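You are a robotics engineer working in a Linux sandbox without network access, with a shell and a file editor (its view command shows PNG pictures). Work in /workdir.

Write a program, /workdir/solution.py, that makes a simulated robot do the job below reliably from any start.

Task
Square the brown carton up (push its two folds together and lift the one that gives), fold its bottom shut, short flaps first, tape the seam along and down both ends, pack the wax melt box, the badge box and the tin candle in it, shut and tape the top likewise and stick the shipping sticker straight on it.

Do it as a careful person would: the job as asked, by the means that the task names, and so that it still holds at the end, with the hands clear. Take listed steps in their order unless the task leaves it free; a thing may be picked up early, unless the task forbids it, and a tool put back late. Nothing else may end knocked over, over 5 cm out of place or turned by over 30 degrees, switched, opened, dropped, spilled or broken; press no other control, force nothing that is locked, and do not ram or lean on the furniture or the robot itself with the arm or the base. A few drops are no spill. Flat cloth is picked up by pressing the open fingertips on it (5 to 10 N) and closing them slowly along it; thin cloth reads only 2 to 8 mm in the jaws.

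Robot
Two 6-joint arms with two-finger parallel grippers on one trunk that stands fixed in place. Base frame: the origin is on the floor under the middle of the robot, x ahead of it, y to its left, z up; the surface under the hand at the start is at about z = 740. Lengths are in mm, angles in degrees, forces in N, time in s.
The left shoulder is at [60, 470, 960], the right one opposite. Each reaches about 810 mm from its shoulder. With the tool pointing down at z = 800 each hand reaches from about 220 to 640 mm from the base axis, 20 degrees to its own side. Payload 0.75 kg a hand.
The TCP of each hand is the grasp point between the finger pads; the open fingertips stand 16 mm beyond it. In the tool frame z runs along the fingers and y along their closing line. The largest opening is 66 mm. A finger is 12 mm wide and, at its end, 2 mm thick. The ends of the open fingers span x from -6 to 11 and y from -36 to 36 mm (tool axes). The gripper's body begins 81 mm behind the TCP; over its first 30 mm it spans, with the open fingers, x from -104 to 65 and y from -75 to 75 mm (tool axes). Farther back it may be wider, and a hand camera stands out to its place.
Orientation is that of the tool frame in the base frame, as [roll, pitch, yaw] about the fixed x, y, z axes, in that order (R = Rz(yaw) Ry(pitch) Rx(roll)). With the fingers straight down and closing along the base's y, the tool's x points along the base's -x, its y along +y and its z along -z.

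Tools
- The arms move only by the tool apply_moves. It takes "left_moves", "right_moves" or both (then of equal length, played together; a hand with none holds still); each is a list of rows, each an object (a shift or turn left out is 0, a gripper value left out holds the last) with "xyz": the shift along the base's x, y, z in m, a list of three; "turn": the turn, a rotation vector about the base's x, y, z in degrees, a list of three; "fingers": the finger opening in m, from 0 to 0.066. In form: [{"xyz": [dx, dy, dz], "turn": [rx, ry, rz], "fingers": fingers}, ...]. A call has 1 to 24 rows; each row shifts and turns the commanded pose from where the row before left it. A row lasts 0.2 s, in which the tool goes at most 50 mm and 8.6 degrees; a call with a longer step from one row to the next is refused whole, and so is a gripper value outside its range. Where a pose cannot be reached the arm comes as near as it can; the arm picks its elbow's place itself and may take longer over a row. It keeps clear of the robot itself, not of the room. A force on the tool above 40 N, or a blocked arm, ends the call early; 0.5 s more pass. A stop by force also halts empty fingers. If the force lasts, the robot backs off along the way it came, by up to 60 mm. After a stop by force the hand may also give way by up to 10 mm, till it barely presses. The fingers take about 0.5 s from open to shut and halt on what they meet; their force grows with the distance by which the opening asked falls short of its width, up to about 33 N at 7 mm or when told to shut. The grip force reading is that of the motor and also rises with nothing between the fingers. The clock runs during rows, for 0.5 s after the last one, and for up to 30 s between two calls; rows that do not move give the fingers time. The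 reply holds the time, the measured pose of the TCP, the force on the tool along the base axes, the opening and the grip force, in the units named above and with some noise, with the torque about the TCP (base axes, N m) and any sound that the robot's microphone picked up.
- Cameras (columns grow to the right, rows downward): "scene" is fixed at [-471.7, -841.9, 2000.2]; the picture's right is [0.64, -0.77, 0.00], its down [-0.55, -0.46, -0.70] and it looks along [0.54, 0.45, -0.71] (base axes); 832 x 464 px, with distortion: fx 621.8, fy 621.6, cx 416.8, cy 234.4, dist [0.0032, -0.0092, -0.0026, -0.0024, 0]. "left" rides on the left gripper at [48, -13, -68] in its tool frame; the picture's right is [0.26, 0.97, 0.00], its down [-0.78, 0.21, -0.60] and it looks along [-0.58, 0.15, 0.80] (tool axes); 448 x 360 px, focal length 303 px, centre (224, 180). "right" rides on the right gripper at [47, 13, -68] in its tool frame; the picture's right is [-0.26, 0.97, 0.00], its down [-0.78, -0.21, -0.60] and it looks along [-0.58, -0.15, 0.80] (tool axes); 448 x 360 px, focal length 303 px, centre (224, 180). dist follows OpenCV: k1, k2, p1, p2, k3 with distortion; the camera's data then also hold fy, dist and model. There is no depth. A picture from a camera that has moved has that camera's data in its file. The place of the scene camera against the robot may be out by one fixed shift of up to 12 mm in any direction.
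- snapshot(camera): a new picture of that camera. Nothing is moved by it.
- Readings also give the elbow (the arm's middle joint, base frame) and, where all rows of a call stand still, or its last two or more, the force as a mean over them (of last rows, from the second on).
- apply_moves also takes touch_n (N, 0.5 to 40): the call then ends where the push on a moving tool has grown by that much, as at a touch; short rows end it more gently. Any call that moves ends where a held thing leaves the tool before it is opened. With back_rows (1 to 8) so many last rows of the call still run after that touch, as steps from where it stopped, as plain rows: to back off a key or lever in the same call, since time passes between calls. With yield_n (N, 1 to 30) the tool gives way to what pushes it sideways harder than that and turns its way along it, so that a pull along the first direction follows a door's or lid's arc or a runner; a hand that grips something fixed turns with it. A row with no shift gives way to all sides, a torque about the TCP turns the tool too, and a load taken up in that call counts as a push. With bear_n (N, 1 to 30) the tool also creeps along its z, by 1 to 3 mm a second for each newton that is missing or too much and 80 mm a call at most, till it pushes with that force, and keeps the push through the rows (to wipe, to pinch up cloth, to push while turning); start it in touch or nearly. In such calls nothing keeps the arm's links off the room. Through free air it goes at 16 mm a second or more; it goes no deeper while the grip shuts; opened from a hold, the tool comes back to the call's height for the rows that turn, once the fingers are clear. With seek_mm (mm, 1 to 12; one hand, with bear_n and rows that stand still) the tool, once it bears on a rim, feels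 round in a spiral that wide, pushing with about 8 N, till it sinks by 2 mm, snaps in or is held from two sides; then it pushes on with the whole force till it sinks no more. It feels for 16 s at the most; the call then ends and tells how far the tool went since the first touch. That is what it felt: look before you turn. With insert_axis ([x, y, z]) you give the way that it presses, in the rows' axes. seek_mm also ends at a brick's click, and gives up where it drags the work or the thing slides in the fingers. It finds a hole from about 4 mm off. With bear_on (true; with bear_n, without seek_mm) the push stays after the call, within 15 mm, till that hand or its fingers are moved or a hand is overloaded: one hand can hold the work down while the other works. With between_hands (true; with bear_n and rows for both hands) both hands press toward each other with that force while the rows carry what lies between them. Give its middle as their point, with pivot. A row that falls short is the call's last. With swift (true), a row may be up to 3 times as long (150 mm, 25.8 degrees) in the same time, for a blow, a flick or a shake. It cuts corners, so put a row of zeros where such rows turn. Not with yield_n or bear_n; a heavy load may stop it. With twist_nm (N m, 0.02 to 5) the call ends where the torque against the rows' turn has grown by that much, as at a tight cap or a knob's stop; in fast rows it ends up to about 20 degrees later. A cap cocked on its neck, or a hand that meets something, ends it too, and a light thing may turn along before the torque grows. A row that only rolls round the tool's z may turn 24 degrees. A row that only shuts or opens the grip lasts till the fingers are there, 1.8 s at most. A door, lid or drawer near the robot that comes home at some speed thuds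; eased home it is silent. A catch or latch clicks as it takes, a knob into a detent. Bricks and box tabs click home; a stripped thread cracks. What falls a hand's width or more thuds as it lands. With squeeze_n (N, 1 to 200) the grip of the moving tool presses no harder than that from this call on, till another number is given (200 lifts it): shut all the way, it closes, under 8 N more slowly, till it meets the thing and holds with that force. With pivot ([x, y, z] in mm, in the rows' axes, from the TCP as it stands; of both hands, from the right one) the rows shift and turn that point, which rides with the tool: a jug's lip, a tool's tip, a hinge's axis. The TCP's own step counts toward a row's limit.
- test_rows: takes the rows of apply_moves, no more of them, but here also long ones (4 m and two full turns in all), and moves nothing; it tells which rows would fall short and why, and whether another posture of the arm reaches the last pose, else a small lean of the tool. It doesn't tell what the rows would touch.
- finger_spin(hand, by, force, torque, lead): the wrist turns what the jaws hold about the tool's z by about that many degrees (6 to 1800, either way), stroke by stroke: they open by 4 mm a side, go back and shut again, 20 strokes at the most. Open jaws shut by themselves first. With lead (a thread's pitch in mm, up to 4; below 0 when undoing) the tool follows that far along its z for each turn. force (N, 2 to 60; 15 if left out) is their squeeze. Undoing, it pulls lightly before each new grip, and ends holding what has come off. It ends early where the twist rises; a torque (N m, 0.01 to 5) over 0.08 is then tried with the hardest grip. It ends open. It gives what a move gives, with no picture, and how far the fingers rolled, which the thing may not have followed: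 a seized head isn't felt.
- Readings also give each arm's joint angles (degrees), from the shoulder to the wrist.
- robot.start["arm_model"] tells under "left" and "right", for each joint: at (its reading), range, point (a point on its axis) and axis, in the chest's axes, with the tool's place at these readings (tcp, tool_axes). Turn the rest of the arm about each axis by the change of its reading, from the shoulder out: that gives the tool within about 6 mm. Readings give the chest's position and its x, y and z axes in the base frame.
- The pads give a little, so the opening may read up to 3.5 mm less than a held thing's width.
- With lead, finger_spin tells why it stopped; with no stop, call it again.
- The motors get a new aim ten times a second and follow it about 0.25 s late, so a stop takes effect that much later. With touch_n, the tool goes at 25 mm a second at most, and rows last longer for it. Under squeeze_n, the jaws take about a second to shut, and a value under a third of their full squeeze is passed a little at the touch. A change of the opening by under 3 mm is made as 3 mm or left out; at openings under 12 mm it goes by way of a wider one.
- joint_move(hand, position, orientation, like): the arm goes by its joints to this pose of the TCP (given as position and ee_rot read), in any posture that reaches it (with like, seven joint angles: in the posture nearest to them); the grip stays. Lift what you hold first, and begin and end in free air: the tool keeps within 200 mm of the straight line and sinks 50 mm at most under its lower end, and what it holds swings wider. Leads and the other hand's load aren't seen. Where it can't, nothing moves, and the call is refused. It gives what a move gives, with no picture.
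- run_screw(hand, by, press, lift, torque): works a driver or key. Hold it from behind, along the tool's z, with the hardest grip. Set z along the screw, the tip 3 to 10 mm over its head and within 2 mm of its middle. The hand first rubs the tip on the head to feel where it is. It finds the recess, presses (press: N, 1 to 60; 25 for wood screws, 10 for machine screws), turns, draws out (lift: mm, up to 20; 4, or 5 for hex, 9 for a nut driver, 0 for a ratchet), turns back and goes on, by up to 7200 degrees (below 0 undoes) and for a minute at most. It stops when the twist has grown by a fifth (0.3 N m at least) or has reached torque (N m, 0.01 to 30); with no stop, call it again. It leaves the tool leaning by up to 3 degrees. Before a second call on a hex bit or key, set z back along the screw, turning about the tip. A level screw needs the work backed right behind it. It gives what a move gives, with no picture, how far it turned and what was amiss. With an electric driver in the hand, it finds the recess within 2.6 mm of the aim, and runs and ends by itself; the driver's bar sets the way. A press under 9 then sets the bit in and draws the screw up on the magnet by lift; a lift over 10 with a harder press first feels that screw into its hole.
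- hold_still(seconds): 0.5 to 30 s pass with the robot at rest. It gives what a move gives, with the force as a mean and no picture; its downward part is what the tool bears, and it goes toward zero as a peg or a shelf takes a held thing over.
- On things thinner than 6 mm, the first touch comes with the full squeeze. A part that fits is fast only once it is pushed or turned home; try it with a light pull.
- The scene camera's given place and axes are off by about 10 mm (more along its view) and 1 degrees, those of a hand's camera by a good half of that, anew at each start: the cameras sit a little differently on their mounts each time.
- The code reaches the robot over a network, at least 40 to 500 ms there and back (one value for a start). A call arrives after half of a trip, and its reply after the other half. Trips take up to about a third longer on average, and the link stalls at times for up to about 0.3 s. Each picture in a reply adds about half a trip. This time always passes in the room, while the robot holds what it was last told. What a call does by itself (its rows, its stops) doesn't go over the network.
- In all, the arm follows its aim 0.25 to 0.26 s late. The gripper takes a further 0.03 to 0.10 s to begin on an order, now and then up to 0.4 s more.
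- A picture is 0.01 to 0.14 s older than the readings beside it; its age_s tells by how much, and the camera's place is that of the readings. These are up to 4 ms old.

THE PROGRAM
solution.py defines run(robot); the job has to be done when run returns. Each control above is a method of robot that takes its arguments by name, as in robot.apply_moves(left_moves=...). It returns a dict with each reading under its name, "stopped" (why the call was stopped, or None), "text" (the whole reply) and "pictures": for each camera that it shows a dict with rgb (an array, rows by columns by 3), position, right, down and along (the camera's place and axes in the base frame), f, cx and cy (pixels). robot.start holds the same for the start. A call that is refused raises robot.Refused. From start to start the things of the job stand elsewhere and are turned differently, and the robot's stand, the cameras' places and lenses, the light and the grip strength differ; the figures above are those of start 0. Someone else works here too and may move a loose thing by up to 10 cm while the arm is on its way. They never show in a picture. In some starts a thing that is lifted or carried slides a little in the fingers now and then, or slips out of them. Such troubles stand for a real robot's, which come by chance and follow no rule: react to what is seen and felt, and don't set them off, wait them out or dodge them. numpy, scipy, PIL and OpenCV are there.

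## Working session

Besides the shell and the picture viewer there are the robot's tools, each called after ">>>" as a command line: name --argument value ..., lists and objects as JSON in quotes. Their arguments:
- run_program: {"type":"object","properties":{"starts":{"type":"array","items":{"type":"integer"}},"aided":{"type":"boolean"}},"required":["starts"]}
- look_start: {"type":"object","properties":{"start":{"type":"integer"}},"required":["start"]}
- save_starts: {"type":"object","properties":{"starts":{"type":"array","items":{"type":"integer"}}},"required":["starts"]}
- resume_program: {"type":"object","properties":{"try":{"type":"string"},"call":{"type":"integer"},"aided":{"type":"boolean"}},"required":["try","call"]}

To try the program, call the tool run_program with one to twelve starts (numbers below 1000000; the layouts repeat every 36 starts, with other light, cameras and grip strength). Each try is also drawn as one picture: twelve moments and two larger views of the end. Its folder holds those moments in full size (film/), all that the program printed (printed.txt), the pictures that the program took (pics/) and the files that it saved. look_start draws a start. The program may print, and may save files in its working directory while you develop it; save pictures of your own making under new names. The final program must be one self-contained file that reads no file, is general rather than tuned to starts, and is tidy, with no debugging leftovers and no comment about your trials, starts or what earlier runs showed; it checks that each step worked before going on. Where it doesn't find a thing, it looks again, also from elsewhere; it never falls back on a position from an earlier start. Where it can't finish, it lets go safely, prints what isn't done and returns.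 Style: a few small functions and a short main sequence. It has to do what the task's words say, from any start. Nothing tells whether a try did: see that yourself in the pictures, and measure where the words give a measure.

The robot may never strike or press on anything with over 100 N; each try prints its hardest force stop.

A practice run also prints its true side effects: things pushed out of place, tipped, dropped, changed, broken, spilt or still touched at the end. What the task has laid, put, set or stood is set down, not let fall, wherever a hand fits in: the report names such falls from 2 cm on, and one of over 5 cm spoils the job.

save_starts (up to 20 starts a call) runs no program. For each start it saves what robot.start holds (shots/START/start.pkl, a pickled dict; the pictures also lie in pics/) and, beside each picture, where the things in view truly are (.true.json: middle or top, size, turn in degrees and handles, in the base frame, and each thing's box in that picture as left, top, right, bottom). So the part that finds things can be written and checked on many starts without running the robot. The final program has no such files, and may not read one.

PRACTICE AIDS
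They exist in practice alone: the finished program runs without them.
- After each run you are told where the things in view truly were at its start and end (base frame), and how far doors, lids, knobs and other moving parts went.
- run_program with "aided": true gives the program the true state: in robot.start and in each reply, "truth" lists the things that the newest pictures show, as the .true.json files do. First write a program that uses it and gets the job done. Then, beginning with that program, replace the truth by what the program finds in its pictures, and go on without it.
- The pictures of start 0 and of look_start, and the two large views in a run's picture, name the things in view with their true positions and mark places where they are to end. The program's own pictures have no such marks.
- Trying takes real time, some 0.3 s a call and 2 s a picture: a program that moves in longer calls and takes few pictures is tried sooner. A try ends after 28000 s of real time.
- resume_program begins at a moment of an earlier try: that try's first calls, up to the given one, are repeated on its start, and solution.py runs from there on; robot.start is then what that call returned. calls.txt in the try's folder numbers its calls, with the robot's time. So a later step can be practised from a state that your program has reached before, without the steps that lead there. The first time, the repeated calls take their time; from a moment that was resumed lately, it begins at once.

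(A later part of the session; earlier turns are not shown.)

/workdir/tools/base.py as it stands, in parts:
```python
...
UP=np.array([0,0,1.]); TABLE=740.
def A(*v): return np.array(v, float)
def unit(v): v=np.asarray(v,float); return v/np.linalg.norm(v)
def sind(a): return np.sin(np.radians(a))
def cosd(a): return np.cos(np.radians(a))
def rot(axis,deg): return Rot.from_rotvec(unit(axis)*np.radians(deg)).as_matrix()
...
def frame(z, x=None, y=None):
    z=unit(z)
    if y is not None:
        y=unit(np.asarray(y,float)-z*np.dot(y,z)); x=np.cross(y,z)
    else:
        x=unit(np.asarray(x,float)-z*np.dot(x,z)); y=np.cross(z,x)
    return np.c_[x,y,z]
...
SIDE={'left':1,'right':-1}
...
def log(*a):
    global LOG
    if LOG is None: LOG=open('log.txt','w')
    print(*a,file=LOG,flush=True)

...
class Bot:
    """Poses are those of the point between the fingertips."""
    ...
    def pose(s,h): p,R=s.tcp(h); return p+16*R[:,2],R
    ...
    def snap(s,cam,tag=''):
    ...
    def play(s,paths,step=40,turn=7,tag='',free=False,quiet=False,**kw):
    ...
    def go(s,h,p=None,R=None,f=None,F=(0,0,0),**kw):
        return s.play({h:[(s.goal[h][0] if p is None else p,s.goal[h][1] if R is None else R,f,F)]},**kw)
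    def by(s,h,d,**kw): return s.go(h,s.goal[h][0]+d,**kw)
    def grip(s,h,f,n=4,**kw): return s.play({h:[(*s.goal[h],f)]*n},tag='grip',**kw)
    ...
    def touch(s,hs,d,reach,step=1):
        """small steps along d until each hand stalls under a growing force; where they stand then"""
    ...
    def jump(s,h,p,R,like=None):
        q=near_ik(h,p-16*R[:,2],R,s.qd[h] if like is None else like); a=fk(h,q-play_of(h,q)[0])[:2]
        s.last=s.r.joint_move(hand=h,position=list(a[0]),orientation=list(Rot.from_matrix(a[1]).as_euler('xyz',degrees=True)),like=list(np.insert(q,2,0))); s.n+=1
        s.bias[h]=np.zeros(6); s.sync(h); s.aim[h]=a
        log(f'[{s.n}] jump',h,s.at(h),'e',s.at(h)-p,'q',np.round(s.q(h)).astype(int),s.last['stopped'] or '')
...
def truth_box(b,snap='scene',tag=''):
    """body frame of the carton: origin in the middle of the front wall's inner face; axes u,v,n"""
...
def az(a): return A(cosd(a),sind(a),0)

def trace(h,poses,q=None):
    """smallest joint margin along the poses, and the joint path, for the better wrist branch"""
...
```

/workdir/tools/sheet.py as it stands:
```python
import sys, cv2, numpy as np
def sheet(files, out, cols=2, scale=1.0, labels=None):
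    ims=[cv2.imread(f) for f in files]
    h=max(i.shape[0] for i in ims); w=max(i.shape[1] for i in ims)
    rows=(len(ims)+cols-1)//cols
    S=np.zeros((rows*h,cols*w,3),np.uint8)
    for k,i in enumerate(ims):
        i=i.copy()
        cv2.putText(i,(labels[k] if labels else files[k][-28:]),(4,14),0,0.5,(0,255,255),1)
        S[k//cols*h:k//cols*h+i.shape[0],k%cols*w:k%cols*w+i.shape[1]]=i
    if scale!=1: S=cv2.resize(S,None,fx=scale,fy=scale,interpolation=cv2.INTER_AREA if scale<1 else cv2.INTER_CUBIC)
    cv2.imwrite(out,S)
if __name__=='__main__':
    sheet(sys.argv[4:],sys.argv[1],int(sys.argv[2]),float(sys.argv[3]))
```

View /workdir/view/a.png

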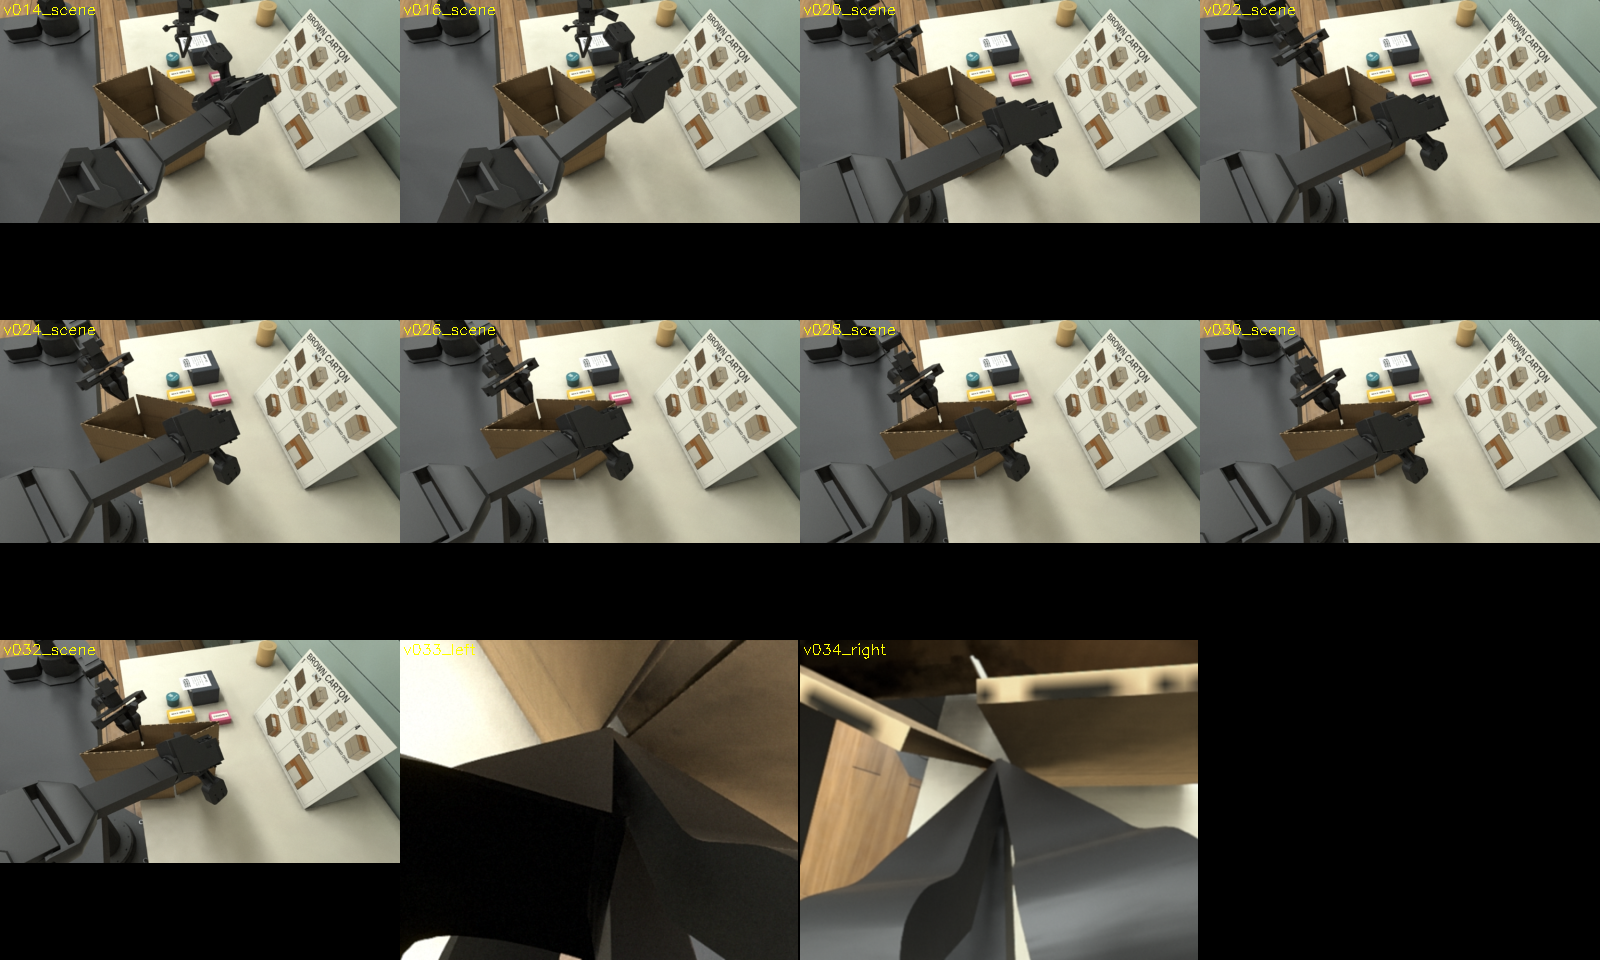

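```bash
cd /workdir && tail -14 runs/033_start33/calls.txt | cut -c1-100; tools/lg 033 | tail -24 | cut -c1-150; head -3 runs/037_start33/calls.txt | cut -c1-100; tail -22 runs/037_start33/calls.txt | cut -c1-60
```

```text
100 99.0 s snapshot
101 100.4 s apply_moves
102 101.8 s apply_moves
103 103.2 s apply_moves
104 103.2 s snapshot
105 105.0 s apply_moves
106 106.8 s apply_moves
107 106.8 s snapshot
108 108.3 s apply_moves
109 108.3 s snapshot
110 109.3 s apply_moves
111 109.4 s snapshot
112 130.0 s hold_still
113 130.0 s snapshot
 box o [442.7 -72. 743.5] c [442.1 -76.9 818.4] u az -97.7 uz -0.00 vz -0.00 th 86.4
[47] th92 r [430.3 -165.6 891.7] e [-1.2 1.7 -0.7] F [-2 -2 10] op 0.0 q [30 18 101 30 48 21]
 [48] snap scene bbf=0 btf=0 bw=85 rbf=-0 rtf=-0 rw=95 
 box o [442.7 -72.2 743.7] c [443.6 -66.2 818.4] u az -97.8 uz -0.00 vz -0.00 th 94.8
[49] th100 r [433.2 -144.7 889. ] e [-1.5 2.4 -0.8] F [-2 0 10] op 0.0 q [32 20 98 29 48 23]
 [50] snap scene bbf=0 btf=0 bw=77 rbf=-0 rtf=-0 rw=103 
 box o [443.1 -71.9 743.9] c [445.4 -55.5 817. ] u az -97.9 uz -0.00 vz 0.00 th 102.9
[51] th108 r [434.6 -123.5 883.1] e [-3.2 3.9 -1.4] F [-1 0 10] op 0.0 q [34 23 94 28 47 25]
[52] th116 r [436.8 -104.1 874.2] e [-4. 4.6 -2.4] F [-2 1 8] op 0.0 q [36 26 91 28 47 27]
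[53] th124 r [439.3 -90.4 859.5] e [-4.2 0.9 -6.6] F [-2 0 3] op 0.0 q [38 29 89 27 46 29]
 [54] snap scene bbf=0 btf=0 bw=50 fbf=0 ftf=0 rbf=-0 rtf=-0 rw=130 
 box o [442. -81.1 743.5] c [449.2 -33.8 801.3] u az -98.5 uz -0.00 vz -0.00 th 129.7
[55] th112 r [434.6 -114.9 875.5] e [-4.5 4.4 -2.1] F [3 4 3] op 0.0 q [35 24 94 28 46 26]
[56] th100 r [429.8 -142.7 886.6] e [-4.7 5.2 1. ] F [3 3 5] op 0.0 q [33 20 98 29 47 23]
 [57] snap scene bbf=0 btf=0 bw=73 rbf=-0 rtf=-0 rw=107 
 box o [442.1 -81.8 743.6] c [445.5 -60.3 815.3] u az -98.7 uz 0.00 vz -0.00 th 106.7
[58] th92 r [427. -161.3 890.2] e [-4.5 6.1 1.5] F [2 3 6] op 0.0 q [31 18 101 30 47 20]
 [59] snap scene bbf=0 btf=0 bw=81 rbf=-0 rtf=-0 rw=99 
 box o [442.4 -81.9 743.3] c [444.2 -69.5 817.3] u az -98.8 uz 0.00 vz 0.00 th 99.4
[60] r [427.1 -187.1 916.2] e [-1.2 0.1 -2.6] F [3 2 0] op 0.0 q [27 14 102 29 52 20]
 [61] snap scene bbf=0 btf=0 bw=106 fbf=0 ftf=0 lbf=0 ltf=-0 rbf=-0 rtf=-0 rw=74 
 box o [442. -81.3 743.6] c [439. -101.5 815.8] u az -98.6 uz 0.00 vz -0.00 th 74.2
 [62] snap scene bbf=0 btf=0 bw=108 fbf=0 ftf=0 lbf=0 ltf=-0 rbf=-0 rtf=-0 rw=72 
 box o [442.1 -81.2 743.6] c [438.6 -103.9 815.1] u az -98.5 uz -0.00 vz 0.00 th 72.3
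1 0.1 s snapshot
2 1.3 s joint_move
3 1.4 s snapshot
125 146.0 s apply_moves
126 146.1 s snapshot
127 147.3 s apply_moves
128 147.4 s snapshot
129 150.4 s joint_move
130 155.2 s joint_move
131 156.2 s apply_moves
132 156.3 s snapshot
133 157.7 s apply_moves
134 157.8 s snapshot
135 159.2 s apply_moves
136 159.2 s snapshot
137 160.7 s apply_moves
138 160.7 s snapshot
139 162.3 s apply_moves
140 162.4 s snapshot
141 163.8 s apply_moves
142 163.9 s snapshot
143 165.1 s apply_moves
144 165.2 s snapshot
145 165.3 s snapshot
146 165.4 s snapshot
```

```bash
cd /workdir && cat > tools/e26.py <<'E'
def run(robot):
    b=Bot(robot)
    B=truth_box(b); u=unit(B['R'][:,0]*A(1,1,0)); H=B['o']+105*u; R=b.pose('right')[1]
    for t in (138,146,154,160):
        b.go('right',H+140*(cosd(t)*u+sind(t)*UP)+4*(sind(t)*u-cosd(t)*UP),step=6,tag=f'th{t}'); truth_box(b)
    robot.hold_still(seconds=5)
    for t in (146,130,115,100,88):
        b.go('right',H+140*(cosd(t)*u+sind(t)*UP)+4*(sind(t)*u-cosd(t)*UP),step=8,tag=f'th{t}')
    truth_box(b)
    b.by('right',60*u+30*UP); truth_box(b)
    robot.hold_still(seconds=20); truth_box(b)
E
cat tools/base.py tools/e26.py > solution.py
```

```text
(no output)
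```

>>> resume_program --try "033_start33" --call 104 --aided true

```text
start 33: the program ran to its end; ended at 144 s after 20 calls; force stops 1, the hardest at 40 N; side effects: none; picture: runs/038_start33/film.png
truly, at the start (base frame, mm): brown carton middle [469.0, -5.0, 742.0], turned -90.0 degrees; wax melt box middle [469.0, 180.0, 756.0], turned 0.0 degrees; brown carton inside top [424.0, -5.0, 818.0], turned -90.0 degrees; badge box middle [612.0, 133.0, 754.0], turned 179.0 degrees; tin candle middle [457.0, 272.0, 758.0], turned 40.0 degrees; shipping sticker middle [554.0, 290.0, 815.0], turned -90.0 degrees; brown carton front bottom flap middle [380.0, -5.0, 742.0], turned to 0.0 degrees (shut 90.0, open 0.0); brown carton back bottom flap middle [380.0, -155.0, 751.0], turned to 0.0 degrees (shut 90.0, open 0.0); brown carton left bottom flap middle [384.0, 25.0, 748.0], turned to 0.0 degrees (shut 90.0, open 0.0); label feeder middle [580.0, 290.0, 777.0], turned -90.0 degrees; brown carton right bottom flap middle [384.0, -185.0, 744.0], turned to -0.0 degrees (shut 90.0, open 0.0); brown carton left wall middle [469.0, 25.0, 748.0], turned to 2.0 degrees (shut 90.0, open 0.0); brown carton back wall middle [469.0, -155.0, 751.0], turned to 178.0 degrees (shut 90.0, open 0.0); brown carton right wall middle [469.0, -185.0, 744.0], turned to 2.0 degrees (shut 90.0, open 0.0); brown carton left top flap middle [554.0, 25.0, 748.0], turned to 0.0 degrees (shut 90.0, open 0.0); brown carton front top flap middle [558.0, -5.0, 742.0], turned to 0.0 degrees (shut 90.0, open 0.0)
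truly, at the end (base frame, mm): wax melt box middle [469.0, 180.0, 756.0], turned 0.0 degrees; badge box middle [612.0, 133.0, 754.0], turned 179.0 degrees; tin candle middle [457.0, 272.0, 758.0], turned 40.0 degrees; shipping sticker middle [554.0, 290.0, 815.0], turned -90.0 degrees; brown carton right wall middle [423.0, -206.0, 819.0], turned to 87.2 degrees (shut 90.0, open 0.0); brown carton right top flap middle [506.0, -223.0, 818.0], turned to -0.0 degrees (shut 90.0, open 0.0); brown carton right bottom flap middle [340.0, -188.0, 818.0], turned to -0.0 degrees (shut 90.0, open 0.0); brown carton back wall middle [444.0, -105.0, 895.0], turned to 92.8 degrees (shut 90.0, open 0.0); brown carton left top flap middle [550.0, -14.0, 819.0], turned to -0.0 degrees (shut 90.0, open 0.0); brown carton back top flap middle [531.0, -123.0, 895.0], turned to 0.0 degrees (shut 90.0, open 0.0); brown carton back bottom flap middle [357.0, -86.0, 895.0], turned to 0.0 degrees (shut 90.0, open 0.0); label feeder middle [580.0, 290.0, 777.0], turned -90.0 degrees; brown carton front top flap middle [532.0, -116.0, 742.0], turned to 0.2 degrees (shut 90.0, open 0.0); brown carton front bottom flap middle [358.0, -79.0, 742.0], turned to 0.4 degrees (shut 90.0, open 0.0); leaflet middle [848.0, -80.0, 873.0], turned -90.0 degrees
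truly, parts that move: brown carton front bottom flap turns from 90 (shut) to 0 (open) degrees: 0 at the start, 0 to 0.4 on the way, 0.4 at the end; brown carton back bottom flap turns from 90 (shut) to 0 (open) degrees: 0 at the start, 0 to 0 on the way, 0 at the end; brown carton left bottom flap turns from 90 (shut) to 0 (open) degrees: 0 at the start, 0 to 0 on the way, 0 at the end; brown carton right bottom flap turns from 90 (shut) to 0 (open) degrees: -0 at the start, -0 to -0 on the way, -0 at the end; brown carton left wall turns from 90 (shut) to 0 (open) degrees: 2 at the start, 2 to 129.7 on the way, 129.7 at the end; brown carton back wall turns from 90 (shut) to 0 (open) degrees: 178 at the start, 45 to 178 on the way, 92.8 at the end; brown carton right wall turns from 90 (shut) to 0 (open) degrees: 2 at the start, 2 to 135 on the way, 87.2 at the end; brown carton left top flap turns from 90 (shut) to 0 (open) degrees: 0 at the start, 0 to 0 on the way, -0 at the end
```

```bash
cd /workdir && tools/lg | grep -v snap| cut -c1-170
```

```text
 box o [442. -81.1 743.5] c [449.2 -33.8 801.3] u az -98.5 uz -0.00 vz -0.00 th 129.7
[2] th138 r [449. -83.9 849.8] e [7.5 0.8 9.6] F [-6 -7 19] op 0.0 q [37 31 87 28 44 28]
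 box o [445.6 -84.9 743.6] c [455. -32.5 796.4] u az -100.2 uz 0.00 vz 0.00 th 135.0
[4] th146 r [458.5 -70.7 849.7] e [15.1 1.7 24.6] F [-8 -11 26] op 0.0 q [38 33 85 28 43 30]
 box o [454.7 -72. 743.6] c [465.1 -19.8 796.5] u az -101.3 uz 0.00 vz -0.00 th 135.0
[6] th154 r [467. -57.9 849.5] e [22.1 4.3 40.9] F [-10 -14 35] op 0.0 q [39 35 82 28 41 30]
 box o [463.3 -59.2 743.6] c [474. -7.1 796.5] u az -101.6 uz 0.00 vz -0.00 th 135.0
[8] th160 r [470.8 -52.1 850.1] e [25. 4.1 54.9] F [0 2 4] op 0.0 q [39 36 81 29 41 30]
 stopped in row 3 (right hand): the force on the tool passed its limit at 40 N (the readings are from after the stop); the commanded pose is now the measured one
 box o [467.7 -53.2 743.6] c [478.5 -1.1 796.5] u az -101.6 uz 0.00 vz -0.00 th 135.0
[10] th146 r [450.9 -64.6 850.4] e [7.6 7.8 25.3] F [5 5 11] op 0.0 q [39 30 92 35 33 23]
[11] th130 r [436.9 -97.8 853.5] e [-2.5 1.2 0.2] F [3 3 0] op 0.0 q [37 26 97 34 36 22]
[12] th115 r [433.2 -127.9 874.6] e [-1.5 2.2 2.5] F [3 4 2] op 0.0 q [34 21 102 35 38 20]
[13] th100 r [429.2 -162.7 887.8] e [-0.3 2.1 5.7] F [2 3 3] op 0.0 q [30 16 107 36 40 15]
[14] th88 r [423.5 -189.1 891.7] e [-1.6 4.7 8.4] F [0 1 7] op 0.0 q [27 13 111 39 40 10]
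 box o [445.1 -97.2 743.6] c [446.4 -91.7 818.4] u az -101.7 uz -0.00 vz -0.00 th 94.4
[16] r [416.6 -255.5 911.6] e [0.4 -2.4 -1.7] F [2 2 0] op 0.0 q [18 6 116 37 47 5]
 box o [445.4 -97.4 743.6] c [444.5 -101.1 818.5] u az -101.8 uz -0.00 vz 0.00 th 87.2
 box o [445.4 -97.4 743.6] c [444.5 -101.1 818.5] u az -101.8 uz -0.00 vz 0.00 th 87.2
```

```bash
cd /workdir
cat > tools/e27.py <<'E'
def run(robot):
    b=Bot(robot)
    b.by('right',A(0,-40,60),f=60,free=True)
    B=truth_box(b); u=B['R'][:,0]; c0=B['c'].copy(); a0=np.degrees(np.arctan2(u[1],u[0])); th=B['th']
    be,ga,sag=48,15,7; c1=A(345,-120,0); a1=-62
    g=A(75*cosd(th)+105-58,-126+24,75*sind(th)+1.7)
    z=A(-sind(be),cosd(be),0); G=frame(z,x=-np.cross([0,0,1],z))
    def pose(t,up=0):
        u=az(a0+(a1-a0)*t); ph=90*t
        M=rot(u,-ph)@np.c_[u,np.cross(UP,u),UP]
        c=c0+(c1-c0)*t; c[2]=740+126*sind(ph)+(75*sind(th)+3.5)*cosd(ph)+up
        R=rot(u,-max(sag,ga-ph))@M@G
        return c+M@(g+A(0,0,50*sind(sag)*min(1,t*5))),R
    P=[pose(t,20*min(1,t*3)) for t in np.linspace(0,1,10)]
    m,Q=trace('right',P); log(m,Q[0])
    p,R=P[0]
    b.jump('right',p-50*R[:,2]+40*UP,R,like=Q[0]); b.go('right',p-45*R[:,2],R,60,free=True)
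    b.go('right',p,R,40,step=15); truth_box(b)
    b.grip('right',0); truth_box(b)
    b.play({'right':P[1:]},step=20,turn=6,tag='carry'); truth_box(b)
    b.touch(['right'],-UP,50,step=2); truth_box(b)
    b.grip('right',28); truth_box(b)
    b.by('right',50*UP,step=20); B=truth_box(b)
    u=unit(B['R'][:,0]*A(1,1,0)); w=np.cross(UP,u); c=B['c']*A(1,1,0)+913*UP; L=35
    RS={h:frame(s*u*sind(L)-UP*cosd(L),x=s*u) for h,s in SIDE.items()}
    def at(h,ph,r=55,off=5): s=SIDE[h]; return c-s*u*105+r*(s*u*sind(ph)+UP*cosd(ph))+off*(-s*u*cosd(ph)+UP*sind(ph))
    for h in ('left','right'):
        p=at(h,0,off=35)+70*UP; m,Q=trace(h,[(p,RS[h])]+[(at(h,a),RS[h]) for a in (0,45,90,130)]); log(h,m,Q[0]); b.jump(h,p,RS[h],like=Q[0])
    b.play({h:[(at(h,0,off=30),RS[h],0)] for h in SIDE},free=True); truth_box(b)
    b.play({h:[(at(h,0),RS[h],0)] for h in SIDE},step=8); truth_box(b)
    for a in (20,40,60,80,90):
        b.play({h:[(at(h,a-10),RS[h]),(at(h,a),RS[h])] for h in SIDE},step=8,tag=f'ph{a}'); truth_box(b)
    b.snap('left'); b.snap('right')
E
cat tools/base.py tools/e27.py > solution.py
```

```text
(no output)
```

>>> resume_program --try "038_start33" --call 124 --aided true

```text
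start 33: the program crashed; ended at 179 s after 40 calls; force stops 1, the hardest at 40 N; side effects: none; picture: runs/039_start33/film.png
truly, at the start (base frame, mm): brown carton middle [469.0, -5.0, 742.0], turned -90.0 degrees; wax melt box middle [469.0, 180.0, 756.0], turned 0.0 degrees; brown carton inside top [424.0, -5.0, 818.0], turned -90.0 degrees; badge box middle [612.0, 133.0, 754.0], turned 179.0 degrees; tin candle middle [457.0, 272.0, 758.0], turned 40.0 degrees; shipping sticker middle [554.0, 290.0, 815.0], turned -90.0 degrees; brown carton front bottom flap middle [380.0, -5.0, 742.0], turned to 0.0 degrees (shut 90.0, open 0.0); brown carton back bottom flap middle [380.0, -155.0, 751.0], turned to 0.0 degrees (shut 90.0, open 0.0); brown carton left bottom flap middle [384.0, 25.0, 748.0], turned to 0.0 degrees (shut 90.0, open 0.0); label feeder middle [580.0, 290.0, 777.0], turned -90.0 degrees; brown carton right bottom flap middle [384.0, -185.0, 744.0], turned to -0.0 degrees (shut 90.0, open 0.0); brown carton left wall middle [469.0, 25.0, 748.0], turned to 2.0 degrees (shut 90.0, open 0.0); brown carton back wall middle [469.0, -155.0, 751.0], turned to 178.0 degrees (shut 90.0, open 0.0); brown carton right wall middle [469.0, -185.0, 744.0], turned to 2.0 degrees (shut 90.0, open 0.0); brown carton left top flap middle [554.0, 25.0, 748.0], turned to 0.0 degrees (shut 90.0, open 0.0); brown carton front top flap middle [558.0, -5.0, 742.0], turned to 0.0 degrees (shut 90.0, open 0.0)
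truly, at the end (base frame, mm): wax melt box middle [469.0, 180.0, 756.0], turned 0.0 degrees; badge box middle [612.0, 133.0, 754.0], turned 179.0 degrees; tin candle middle [457.0, 272.0, 758.0], turned 40.0 degrees; shipping sticker middle [554.0, 290.0, 815.0], turned -90.0 degrees; brown carton back wall middle [481.0, -104.0, 893.0], turned to 100.3 degrees (shut 90.0, open 0.0); brown carton back bottom flap middle [394.0, -83.0, 892.0], turned to 1.9 degrees (shut 90.0, open 0.0); brown carton left bottom flap middle [427.0, 33.0, 818.0], turned to -0.0 degrees (shut 90.0, open 0.0); brown carton left wall middle [509.0, 12.0, 818.0], turned to 79.7 degrees (shut 90.0, open 0.0); brown carton back top flap middle [567.0, -126.0, 893.0], turned to 0.0 degrees (shut 90.0, open 0.0); brown carton right wall middle [458.0, -195.0, 817.0], turned to 79.7 degrees (shut 90.0, open 0.0); brown carton right bottom flap middle [376.0, -175.0, 817.0], turned to -0.5 degrees (shut 90.0, open 0.0); brown carton right top flap middle [541.0, -215.0, 817.0], turned to -0.0 degrees (shut 90.0, open 0.0); label feeder middle [580.0, 290.0, 777.0], turned -90.0 degrees; brown carton front top flap middle [573.0, -100.0, 742.0], turned to 0.2 degrees (shut 90.0, open 0.0); leaflet middle [848.0, -80.0, 873.0], turned -90.0 degrees
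truly, parts that move: brown carton front bottom flap turns from 90 (shut) to 0 (open) degrees: 0 at the start, 0 to 4.7 on the way, 1.3 at the end; brown carton back bottom flap turns from 90 (shut) to 0 (open) degrees: 0 at the start, 0 to 15 on the way, 1.9 at the end; brown carton left bottom flap turns from 90 (shut) to 0 (open) degrees: 0 at the start, 0 to 0 on the way, -0 at the end; brown carton right bottom flap turns from 90 (shut) to 0 (open) degrees: -0 at the start, -0.5 to -0 on the way, -0.5 at the end; brown carton left wall turns from 90 (shut) to 0 (open) degrees: 2 at the start, 2 to 135 on the way, 79.7 at the end; brown carton back wall turns from 90 (shut) to 0 (open) degrees: 178 at the start, 45 to 178 on the way, 100.3 at the end; brown carton right wall turns from 90 (shut) to 0 (open) degrees: 2 at the start, 2 to 135 on the way, 79.7 at the end; brown carton left top flap turns from 90 (shut) to 0 (open) degrees: 0 at the start, 0 to 0 on the way, -0 at the end
Traceback (most recent call last):
  File "solution.py", line 243, in run
    p=at(h,0,off=35)+70*UP; m,Q=trace(h,[(p,RS[h])]+[(at(h,a),RS[h]) for a in (0,45,90,130)]); log(h,m,Q[0]); b.jump(h,p,RS[h],like=Q[0])
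                                                                                                       ~^^^
TypeError: 'NoneType' object is not subscriptable
```

```bash
cd /workdir && tools/lg | cut -c1-150; python3 tools/show.py - 4 400 36-99
```

```text
[1] r [414. -298. 972.6] e [-0. -1.6 0.2] F [0 0 -1] op 59.6 q [11 -2 112 33 60 6]
 [2] snap scene bbf=0 btf=0 bw=93 fbf=0 ftf=0 ltf=-0 lw=87 rbf=-0 rtf=-0 rw=87 
 box o [445.3 -97.3 743.6] c [444.5 -101. 818.6] u az -101.7 uz -0.00 vz 0.00 th 87.2
12.62942201174394 [63.6 19.8 145.1 28.5 -66.6 -86. ]
[3] jump right [296.9 -157.6 948.2] e [1.8 2.1 4.5] q [70 2 153 38 -61 -93] 
[4] r [298. -153.4 906.8] e [-1. 3.3 4. ] F [-2 -2 6] op 58.9 q [70 15 153 34 -70 -86]
[5] r [332. -125.8 896.5] e [-2.2 4. 1.5] F [-2 -1 6] op 39.1 q [64 20 145 28 -66 -86]
 [6] snap scene bbf=15 btf=0 bw=100 fbf=5 lbf=-0 ltf=-0 lw=80 rbf=-0 rtf=-0 rw=80 
 box o [484.2 -78.7 747.9] c [475.2 -89.8 821.5] u az -104.2 uz -0.00 vz 0.08 th 80.2
[7] grip r [333. -126.1 894. ] e [-1.3 3.8 -1.1] F [-1 -2 2] op 0.0 q [64 20 145 28 -66 -86]
 [8] snap scene bbf=5 btf=0 bw=100 fbf=2 lbf=-0 ltf=-0 lw=80 rbf=-0 rtf=-0 rw=80 
 box o [486.3 -78.1 745.2] c [481.1 -90.5 818.9] u az -103.9 uz -0.00 vz 0.03 th 79.8
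[9] carry r [440.7 -128.3 981.5] e [-1.1 -2.4 -6.5] F [-5 -2 -1] op 0.0 q [24 35 64 -133 -92 87]
 [10] snap scene bbf=2 btf=0 bw=100 ftf=0 lbf=-0 lw=80 rbf=-0 rtf=-0 rw=80 
 box o [486.9 -78.4 743.7] c [483.8 -91.5 817.5] u az -103.9 uz -0.00 vz -0.00 th 79.7
 [36] snap scene bbf=2 btf=0 bw=100 lbf=-0 ltf=-0 lw=80 rbf=-0 rtf=-0 rw=80 
 box o [487.1 -78.3 743.7] c [483.9 -91.4 817.5] u az -103.8 uz -0.00 vz 0.00 th 79.7
[37] grip r [441.9 -127.1 931.2] e [0.1 -1.2 -6.8] F [-1 0 0] op 28.1 q [24 38 69 -133 -87 81]
 [38] snap scene bbf=2 btf=0 bw=100 lbf=-0 ltf=-0 lw=80 rbf=-0 rtf=-0 rw=80 
 box o [487.1 -78.3 743.7] c [483.9 -91.4 817.5] u az -103.8 uz -0.00 vz 0.00 th 79.7
[39] r [440.8 -127.3 982.5] e [-1. -1.4 -5.5] F [0 1 -1] op 28.1 q [24 35 64 -133 -92 87]
 [40] snap scene bbf=2 btf=0 bw=100 ftf=0 lbf=-0 lw=80 rbf=-0 rtf=-0 rw=80 
 box o [486.9 -78.4 743.7] c [483.8 -91.5 817.5] u az -103.9 uz -0.00 vz -0.00 th 79.7
```

View /workdir/view/a.png

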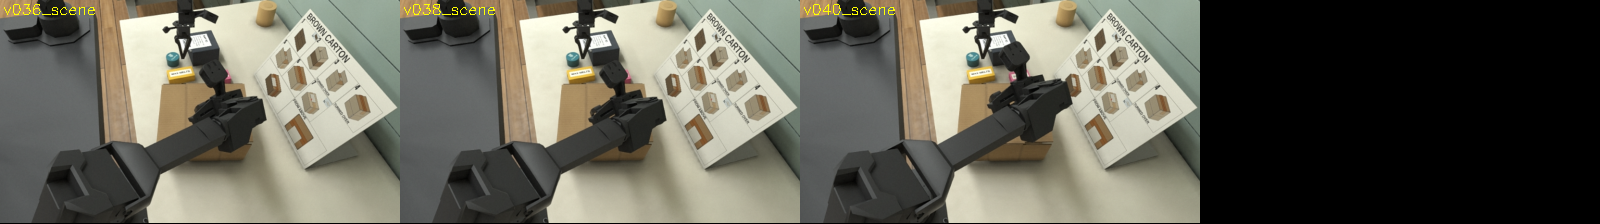

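```bash
cd /workdir && python3 - <<'E'
s=open('tools/e27.py').read()
s=s.replace("b.jump('right',p-50*R[:,2]+40*UP,R,like=Q[0]); b.go('right',p-45*R[:,2],R,60,free=True)","b.go('right',A(380,-250,1040)); b.jump('right',p-50*R[:,2]+130*UP,R,like=Q[0]); truth_box(b); b.go('right',p-55*R[:,2],R,60,free=True); truth_box(b); b.snap('right')")
open('tools/e27.py','w').write(s)
E
cat tools/base.py tools/e27.py > solution.py
```

```text
(no output)
```

>>> resume_program --try "038_start33" --call 124 --aided true

```text
start 33: the program ran to its end; ended at 191 s after 52 calls; force stops 0; side effects: order carton left bottom is still touched; order carton right bottom is still touched; picture: runs/040_start33/film.png
truly, at the start (base frame, mm): brown carton middle [469.0, -5.0, 742.0], turned -90.0 degrees; wax melt box middle [469.0, 180.0, 756.0], turned 0.0 degrees; brown carton inside top [424.0, -5.0, 818.0], turned -90.0 degrees; badge box middle [612.0, 133.0, 754.0], turned 179.0 degrees; tin candle middle [457.0, 272.0, 758.0], turned 40.0 degrees; shipping sticker middle [554.0, 290.0, 815.0], turned -90.0 degrees; brown carton front bottom flap middle [380.0, -5.0, 742.0], turned to 0.0 degrees (shut 90.0, open 0.0); brown carton back bottom flap middle [380.0, -155.0, 751.0], turned to 0.0 degrees (shut 90.0, open 0.0); brown carton left bottom flap middle [384.0, 25.0, 748.0], turned to 0.0 degrees (shut 90.0, open 0.0); label feeder middle [580.0, 290.0, 777.0], turned -90.0 degrees; brown carton right bottom flap middle [384.0, -185.0, 744.0], turned to -0.0 degrees (shut 90.0, open 0.0); brown carton left wall middle [469.0, 25.0, 748.0], turned to 2.0 degrees (shut 90.0, open 0.0); brown carton back wall middle [469.0, -155.0, 751.0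], turned to 178.0 degrees (shut 90.0, open 0.0); brown carton right wall middle [469.0, -185.0, 744.0], turned to 2.0 degrees (shut 90.0, open 0.0); brown carton left top flap middle [554.0, 25.0, 748.0], turned to 0.0 degrees (shut 90.0, open 0.0); brown carton front top flap middle [558.0, -5.0, 742.0], turned to 0.0 degrees (shut 90.0, open 0.0)
truly, at the end (base frame, mm): brown carton middle [279.0, -119.0, 866.0], turned -74.0 degrees; wax melt box middle [469.0, 180.0, 756.0], turned 0.0 degrees; brown carton inside top [353.0, -98.0, 911.0], turned -74.0 degrees; badge box middle [612.0, 133.0, 754.0], turned 179.0 degrees; tin candle middle [457.0, 272.0, 758.0], turned 40.0 degrees; shipping sticker middle [554.0, 290.0, 815.0], turned -90.0 degrees; brown carton right bottom flap middle [371.0, -164.0, 916.0], turned to 85.9 degrees (shut 90.0, open 0.0); brown carton left bottom flap middle [334.0, -31.0, 915.0], turned to 86.7 degrees (shut 90.0, open 0.0); brown carton right wall middle [382.0, -200.0, 866.0], turned to 90.4 degrees (shut 90.0, open 0.0); brown carton left wall middle [323.0, 5.0, 866.0], turned to 90.4 degrees (shut 90.0, open 0.0); brown carton back bottom flap middle [427.0, -75.0, 955.0], turned to -1.2 degrees (shut 90.0, open 0.0); brown carton front bottom flap middle [279.0, -119.0, 955.0], turned to 0.5 degrees (shut 90.0, open 0.0); brown carton back wall middle [426.0, -75.0, 866.0], turned to 89.6 degrees (shut 90.0, open 0.0); brown carton right top flap middle [382.0, -200.0, 782.0], turned to -0.0 degrees (shut 90.0, open 0.0); brown carton left top flap middle [323.0, 5.0, 782.0], turned to 0.0 degrees (shut 90.0, open 0.0); brown carton back top flap middle [426.0, -75.0, 778.0], turned to -0.1 degrees (shut 90.0, open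 0.0)
truly, parts that move: brown carton front bottom flap turns from 90 (shut) to 0 (open) degrees: 0 at the start, 0 to 0.5 on the way, 0.5 at the end; brown carton back bottom flap turns from 90 (shut) to 0 (open) degrees: 0 at the start, -10.4 to 0 on the way, -1.2 at the end; brown carton left bottom flap turns from 90 (shut) to 0 (open) degrees: 0 at the start, 0 to 86.7 on the way, 86.7 at the end; brown carton right bottom flap turns from 90 (shut) to 0 (open) degrees: -0 at the start, -1.2 to 85.9 on the way, 85.9 at the end; brown carton left wall turns from 90 (shut) to 0 (open) degrees: 2 at the start, 2 to 92.6 on the way, 90.4 at the end; brown carton back wall turns from 90 (shut) to 0 (open) degrees: 178 at the start, 87.4 to 178 on the way, 89.6 at the end; brown carton right wall turns from 90 (shut) to 0 (open) degrees: 2 at the start, 2 to 91.3 on the way, 90.4 at the end; brown carton left top flap turns from 90 (shut) to 0 (open) degrees: 0 at the start, 0 to 0 on the way, 0 at the end
```

```bash
cd /workdir && tools/lg | cut -c1-150; python3 tools/show.py - 5 320 all
```

```text
[1] r [413.7 -297.7 972.6] e [-0.4 -1.3 0.2] F [0 0 -1] op 59.6 q [11 -2 112 33 60 6]
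 [2] snap scene bbf=0 btf=0 bw=93 fbf=0 ftf=0 ltf=-0 lw=87 rbf=-0 rtf=-0 rw=87 
 box o [445.3 -97.3 743.6] c [444.5 -101. 818.6] u az -101.7 uz -0.00 vz 0.00 th 87.2
12.62942201174394 [63.6 19.8 145.1 28.5 -66.6 -86. ]
[3] r [378.1 -250.2 1039.4] e [-1.9 -0.2 -0.6] F [1 1 -2] op 59.6 q [21 -9 106 27 66 23]
[4] jump right [296.7 -158.3 1035.2] e [1.6 1.4 1.5] q [70 -18 148 53 -42 -117] 
 [5] snap scene bbf=0 btf=0 bw=93 fbf=0 ftf=0 ltf=-0 lw=87 rbf=-0 rtf=-0 rw=87 
 box o [445.3 -97.3 743.6] c [444.5 -101. 818.6] u az -101.7 uz -0.00 vz 0.00 th 87.2
[6] r [291.8 -161.3 905.2] e [0.6 1.3 0.6] F [1 2 1] op 59.6 q [71 14 154 36 -70 -86]
 [7] snap scene bbf=0 btf=0 bw=93 fbf=0 ftf=0 ltf=-0 lw=87 rbf=-0 rtf=-0 rw=87 
 box o [445.3 -97.3 743.6] c [444.5 -101. 818.6] u az -101.7 uz -0.00 vz 0.00 th 87.2
 [8] snap right bbf=0 btf=0 bw=93 fbf=0 lbf=-0 ltf=-0 lw=87 rbf=-0 rtf=-0 rw=87 ([445.0, -97.0, 742.0], -102.0, 0)
[9] r [334.1 -131.3 893.8] e [-0.2 -1.4 -1.2] F [-1 -2 2] op 39.6 q [63 20 146 28 -67 -86]
 [10] snap scene bbf=0 btf=0 bw=93 fbf=0 lbf=-0 ltf=-0 lw=87 rbf=-0 rtf=-0 rw=87 ([445.0, -97.0, 742.0], -102.0, 0)
 box o [445.4 -97.2 743.7] c [444.5 -101. 818.6] u az -101.8 uz -0.00 vz 0.00 th 87.2
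[11] grip r [337.2 -127.6 902.4] e [3. 2.2 7.4] F [-2 -2 8] op 4.4 q [63 19 145 27 -67 -87]
 [12] snap scene bbf=-6 btf=0 bw=91 fbf=0 lbf=-0 ltf=-0 lw=89 rbf=-0 rtf=-0 rw=89 ([447.0, -97.0, 742.0], -100.0, 0)
 box o [446.9 -96.8 743.6] c [446.5 -97.9 818.6] u az -100.0 uz -0.00 vz 0.00 th 89.2
[13] carry r [439.5 -129. 982.4] e [-2.4 -3.1 -5.6] F [-5 -2 -2] op 2.3 q [24 35 64 -133 -92 87]
 [14] snap scene bbf=-10 btf=0 bw=91 fbf=0 lbf=-0 lw=89 rbf=0 rtf=-0 rw=89 ([275.0, -136.0, 888.0], -64.0, 87)
 box o [276.8 -135.6 887.6] c [345.1 -105. 891.9] u az -64.5 uz -0.09 vz -0.99 th 88.9
[29] touch r [444.2 -130.4 961.2] [0.5 2.5 0.5 1.3 0.7 0.3] [4.7 5.7 6.6 7.4 7.5 13. ]
 [30] snap scene bbf=-10 btf=0 bw=89 fbf=0 lbf=0 ltf=-0 lw=91 rbf=0 rtf=-0 ([278.0, -136.0, 875.0], -68.0, 90)
 box o [279.2 -134.9 875.1] c [348.1 -105.1 875.4] u az -67.9 uz -0.10 vz -1.00 th 91.3
[31] grip r [444.4 -129.4 959.6] e [2.6 -3.5 1.6] F [4 0 12] op 28.5 q [23 36 67 -133 -89 85]
 [32] snap scene bbf=-6 btf=-2 bw=87 fbf=0 lbf=0 ltf=-0 lw=93 rbf=-1 rtf=-0 ([273.0, -120.0, 876.0], -75.0, 90)
 box o [275. -119.6 876.3] c [346.3 -96.6 876.3] u az -74.7 uz -0.10 vz -0.99 th 92.6
[33] r [441.5 -128.7 1006.7] e [-0.3 -2.8 -1.3] F [0 0 -2] op 28.5 q [24 34 60 -133 -96 90]
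 [34] snap scene bbf=-1 btf=-0 bw=89 fbf=0 lbf=-0 ltf=0 lw=91 rbf=-1 rw=91 ([278.0, -119.0, 866.0], -74.0, 90)
 box o [279.6 -118.4 866.1] c [351.5 -96.9 866.2] u az -74.0 uz -0.00 vz -1.00 th 90.6
left 19.205129200523118 [55.1 4.7 92.7 14.1 49.9 155.1]
[35] jump left [314.3 37.6 1034.8] e [1.4 -0. -3.2] q [55 5 92 14 50 155] 
right 43.294297167809106 [18.1 5. 92.4 35.3 82.7 87.5]
[36] jump right [392.2 -230.5 1035.2] e [2.1 1. -2.8] q [18 5 92 35 82 88] 
[37] l [314.7 30.8 969.5] e [0.5 -2. 1.5] F [-1 0 1] op 0.0 q [55 9 101 17 38 151]
[37] r [389. -227.2 970.6] e [0.2 -0.5 2.6] F [-1 -1 1] op 0.0 q [19 8 102 37 72 81]
 [38] snap scene bbf=-1 btf=-0 bw=89 fbf=0 ftf=1 lbf=-0 ltf=0 lw=91 rbf=-1 rtf=-0 ([278.0, -119.0, 866.0], -74.0, 90)
 box o [279.6 -118.4 866.4] c [351.5 -97. 866.4] u az -74.0 uz 0.00 vz -1.00 th 90.6
[39] l [320.7 12.1 965.7] e [-0.5 3.3 -2.3] F [-2 3 -1] op 0.0 q [56 13 96 16 39 152]
[39] r [383.2 -206. 965.4] e [1.4 -3.3 -2.6] F [-2 -2 -1] op 0.0 q [22 9 102 37 70 83]
 [40] snap scene bbf=-1 btf=-0 bw=89 fbf=0 lbf=2 ltf=0 lw=91 rbf=3 rtf=-0 rw=91 ([278.0, -119.0, 866.0], -74.0, 90)
 box o [279.6 -118.4 866.2] c [351.5 -97. 866.3] u az -74.0 uz -0.00 vz -1.00 th 90.6
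[41] ph20 l [328.8 -2.6 963.7] e [2.3 7. -2.7] F [-3 8 0] op 0.0 q [57 16 92 15 40 154]
[41] ph20 r [382.9 -193.5 963.7] e [6.3 -9.2 -2.7] F [-1 -6 2] op 0.0 q [24 9 101 37 68 85]
 [42] snap scene bbf=-1 btf=-0 bw=89 fbf=0 lbf=19 ltf=0 lw=91 rbf=14 rtf=-0 rw=91 ([278.0, -119.0, 866.0], -74.0, 90)
 box o [279.6 -118.4 866.2] c [351.5 -97. 866.3] u az -74.0 uz -0.00 vz -1.00 th 90.6
[43] ph40 l [333.7 -19.3 955.9] e [2.4 7. -2.4] F [-3 7 2] op 0.0 q [57 19 88 14 40 155]
[43] ph40 r [379.8 -176.9 956.7] e [8.1 -9.3 -1.6] F [2 -4 2] op 0.0 q [26 10 101 38 66 87]
 [44] snap scene bbf=-1 bw=90 fbf=0 ftf=1 lbf=38 ltf=0 lw=90 rbf=32 rtf=-0 rw=90 ([278.0, -119.0, 866.0], -74.0, 90)
 box o [280.1 -118.4 866.4] c [352. -96.9 866.3] u az -73.8 uz -0.00 vz -1.00 th 90.4
[45] ph60 l [338.1 -32.6 942.8] e [3.2 6.8 -2. ] F [-3 8 2] op 0.0 q [58 23 86 14 39 155]
[45] ph60 r [375.5 -162.4 944.2] e [7.5 -7.9 -0.6] F [2 -3 3] op 0.0 q [29 12 102 38 63 87]
 [46] snap scene bbf=-1 bw=90 fbf=0 ftf=1 lbf=58 ltf=0 lw=90 rbf=51 rtf=-0 rw=90 ([279.0, -119.0, 866.0], -74.0, 90)
 box o [280.4 -118.5 866.4] c [352.2 -97. 866.3] u az -73.8 uz -0.00 vz -1.00 th 90.4
[47] ph80 l [341.8 -42.8 928.7] e [4.6 4.4 1.2] F [-2 6 4] op 0.0 q [58 25 84 15 37 155]
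[47] ph80 r [372.9 -153. 927.1] e [7.1 -6.4 -0.3] F [1 -4 4] op 0.0 q [30 13 103 39 60 86]
 [48] snap scene bbf=-1 btf=0 bw=90 fbf=0 lbf=79 ltf=0 lw=90 rbf=74 rtf=-0 rw=90 ([279.0, -119.0, 866.0], -74.0, 90)
 box o [280.7 -118.7 866.2] c [352.6 -97.3 866.3] u az -73.8 uz 0.00 vz -1.00 th 90.4
[49] ph90 l [342.4 -46.4 922.2] e [4.6 2.4 4.2] F [0 2 5] op 0.0 q [58 26 85 15 36 154]
[49] ph90 r [371.9 -150.4 917.4] e [6.6 -5.4 -0.6] F [1 -2 5] op 0.0 q [30 14 104 40 58 85]
 [50] snap scene bbf=-1 btf=0 bw=90 fbf=0 lbf=87 ltf=0 lw=90 rbf=86 rtf=-0 rw=90 ([279.0, -119.0, 866.0], -74.0, 90)
 box o [280.6 -118.6 866.2] c [352.5 -97.3 866.3] u az -73.9 uz 0.00 vz -1.00 th 90.4
 [51] snap left bbf=-1 btf=-0 bw=90 fbf=0 lbf=87 ltf=0 lw=90 rbf=86 rtf=-0 rw=90 ([279.0, -119.0, 866.0], -74.0, 90)
 [52] snap right bbf=-1 btf=-0 bw=90 fbf=0 lbf=87 ltf=0 lw=90 rbf=86 rtf=-0 rw=90 ([279.0, -119.0, 866.0], -74.0, 90)
```

View /workdir/view/a.png

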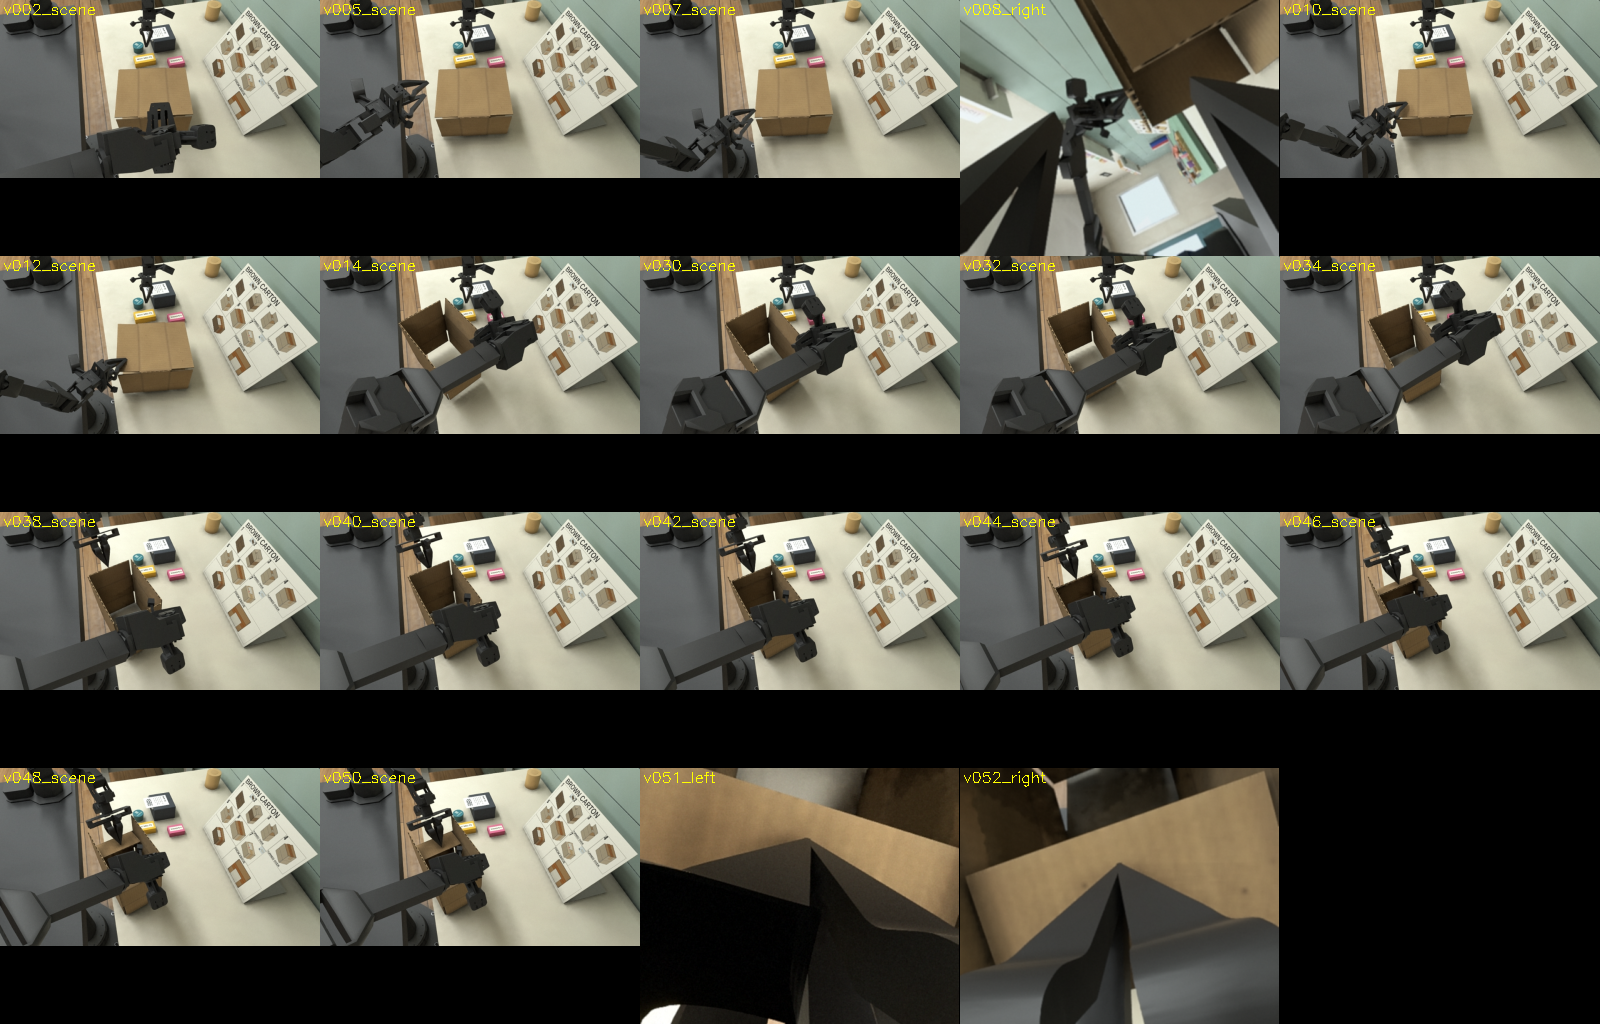

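```bash
cd /workdir
cat > tools/e28.py <<'E'
def run(robot):
    b=Bot(robot); B=truth_box(b)
    u=unit(B['R'][:,0]*A(1,1,0)); w=np.cross(UP,u); c=B['c']*A(1,1,0)+913*UP; L=35
    RS={h:b.pose(h)[1] for h in SIDE}
    def at(h,ph,r=55,off=4,d=u,half=105): s=SIDE[h]; return c-s*d*half+r*(s*d*sind(ph)+UP*cosd(ph))+off*(-s*d*cosd(ph)+UP*sind(ph))
    for a in (105,120,130):
        b.play({h:[(at(h,a-7),RS[h]),(at(h,a),RS[h])] for h in SIDE},step=8,tag=f'ph{a}'); truth_box(b)
    robot.hold_still(seconds=10)
    b.play({h:[(at(h,a),RS[h]) for a in (110,90,70,50)]+[(at(h,50)+A(0,40*SIDE[h],90),RS[h])] for h in SIDE},step=15); B=truth_box(b)
    c=B['c']*A(1,1,0)+917*UP
    la={'left':az(88),'right':az(-100)}
    RS={h:frame(-la[h]*sind(42)-UP*cosd(42),x=la[h]) for h in SIDE}
    lg=lambda h,ph,**k:at(h,ph,d=-w,half=75,**k)
    for h in SIDE:
        p=lg(h,0,off=30)+70*UP; m,Q=trace(h,[(p,RS[h])]+[(lg(h,a),RS[h]) for a in (0,45,90)]); log(h,m,Q[0])
        b.by(h,40*UP); b.jump(h,p,RS[h],like=Q[0])
    b.play({h:[(lg(h,0,off=25),RS[h],0)] for h in SIDE},free=True); truth_box(b)
    b.play({h:[(lg(h,0,off=6),RS[h],0)] for h in SIDE},step=8); truth_box(b)
    for a in (20,40,60,80,90):
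        b.play({h:[(lg(h,a-10,r=50),RS[h]),(lg(h,a,r=50),RS[h])] for h in SIDE},step=8,tag=f'ph{a}'); truth_box(b)
E
cat tools/base.py tools/e28.py > solution.py
```

```text
(no output)
```

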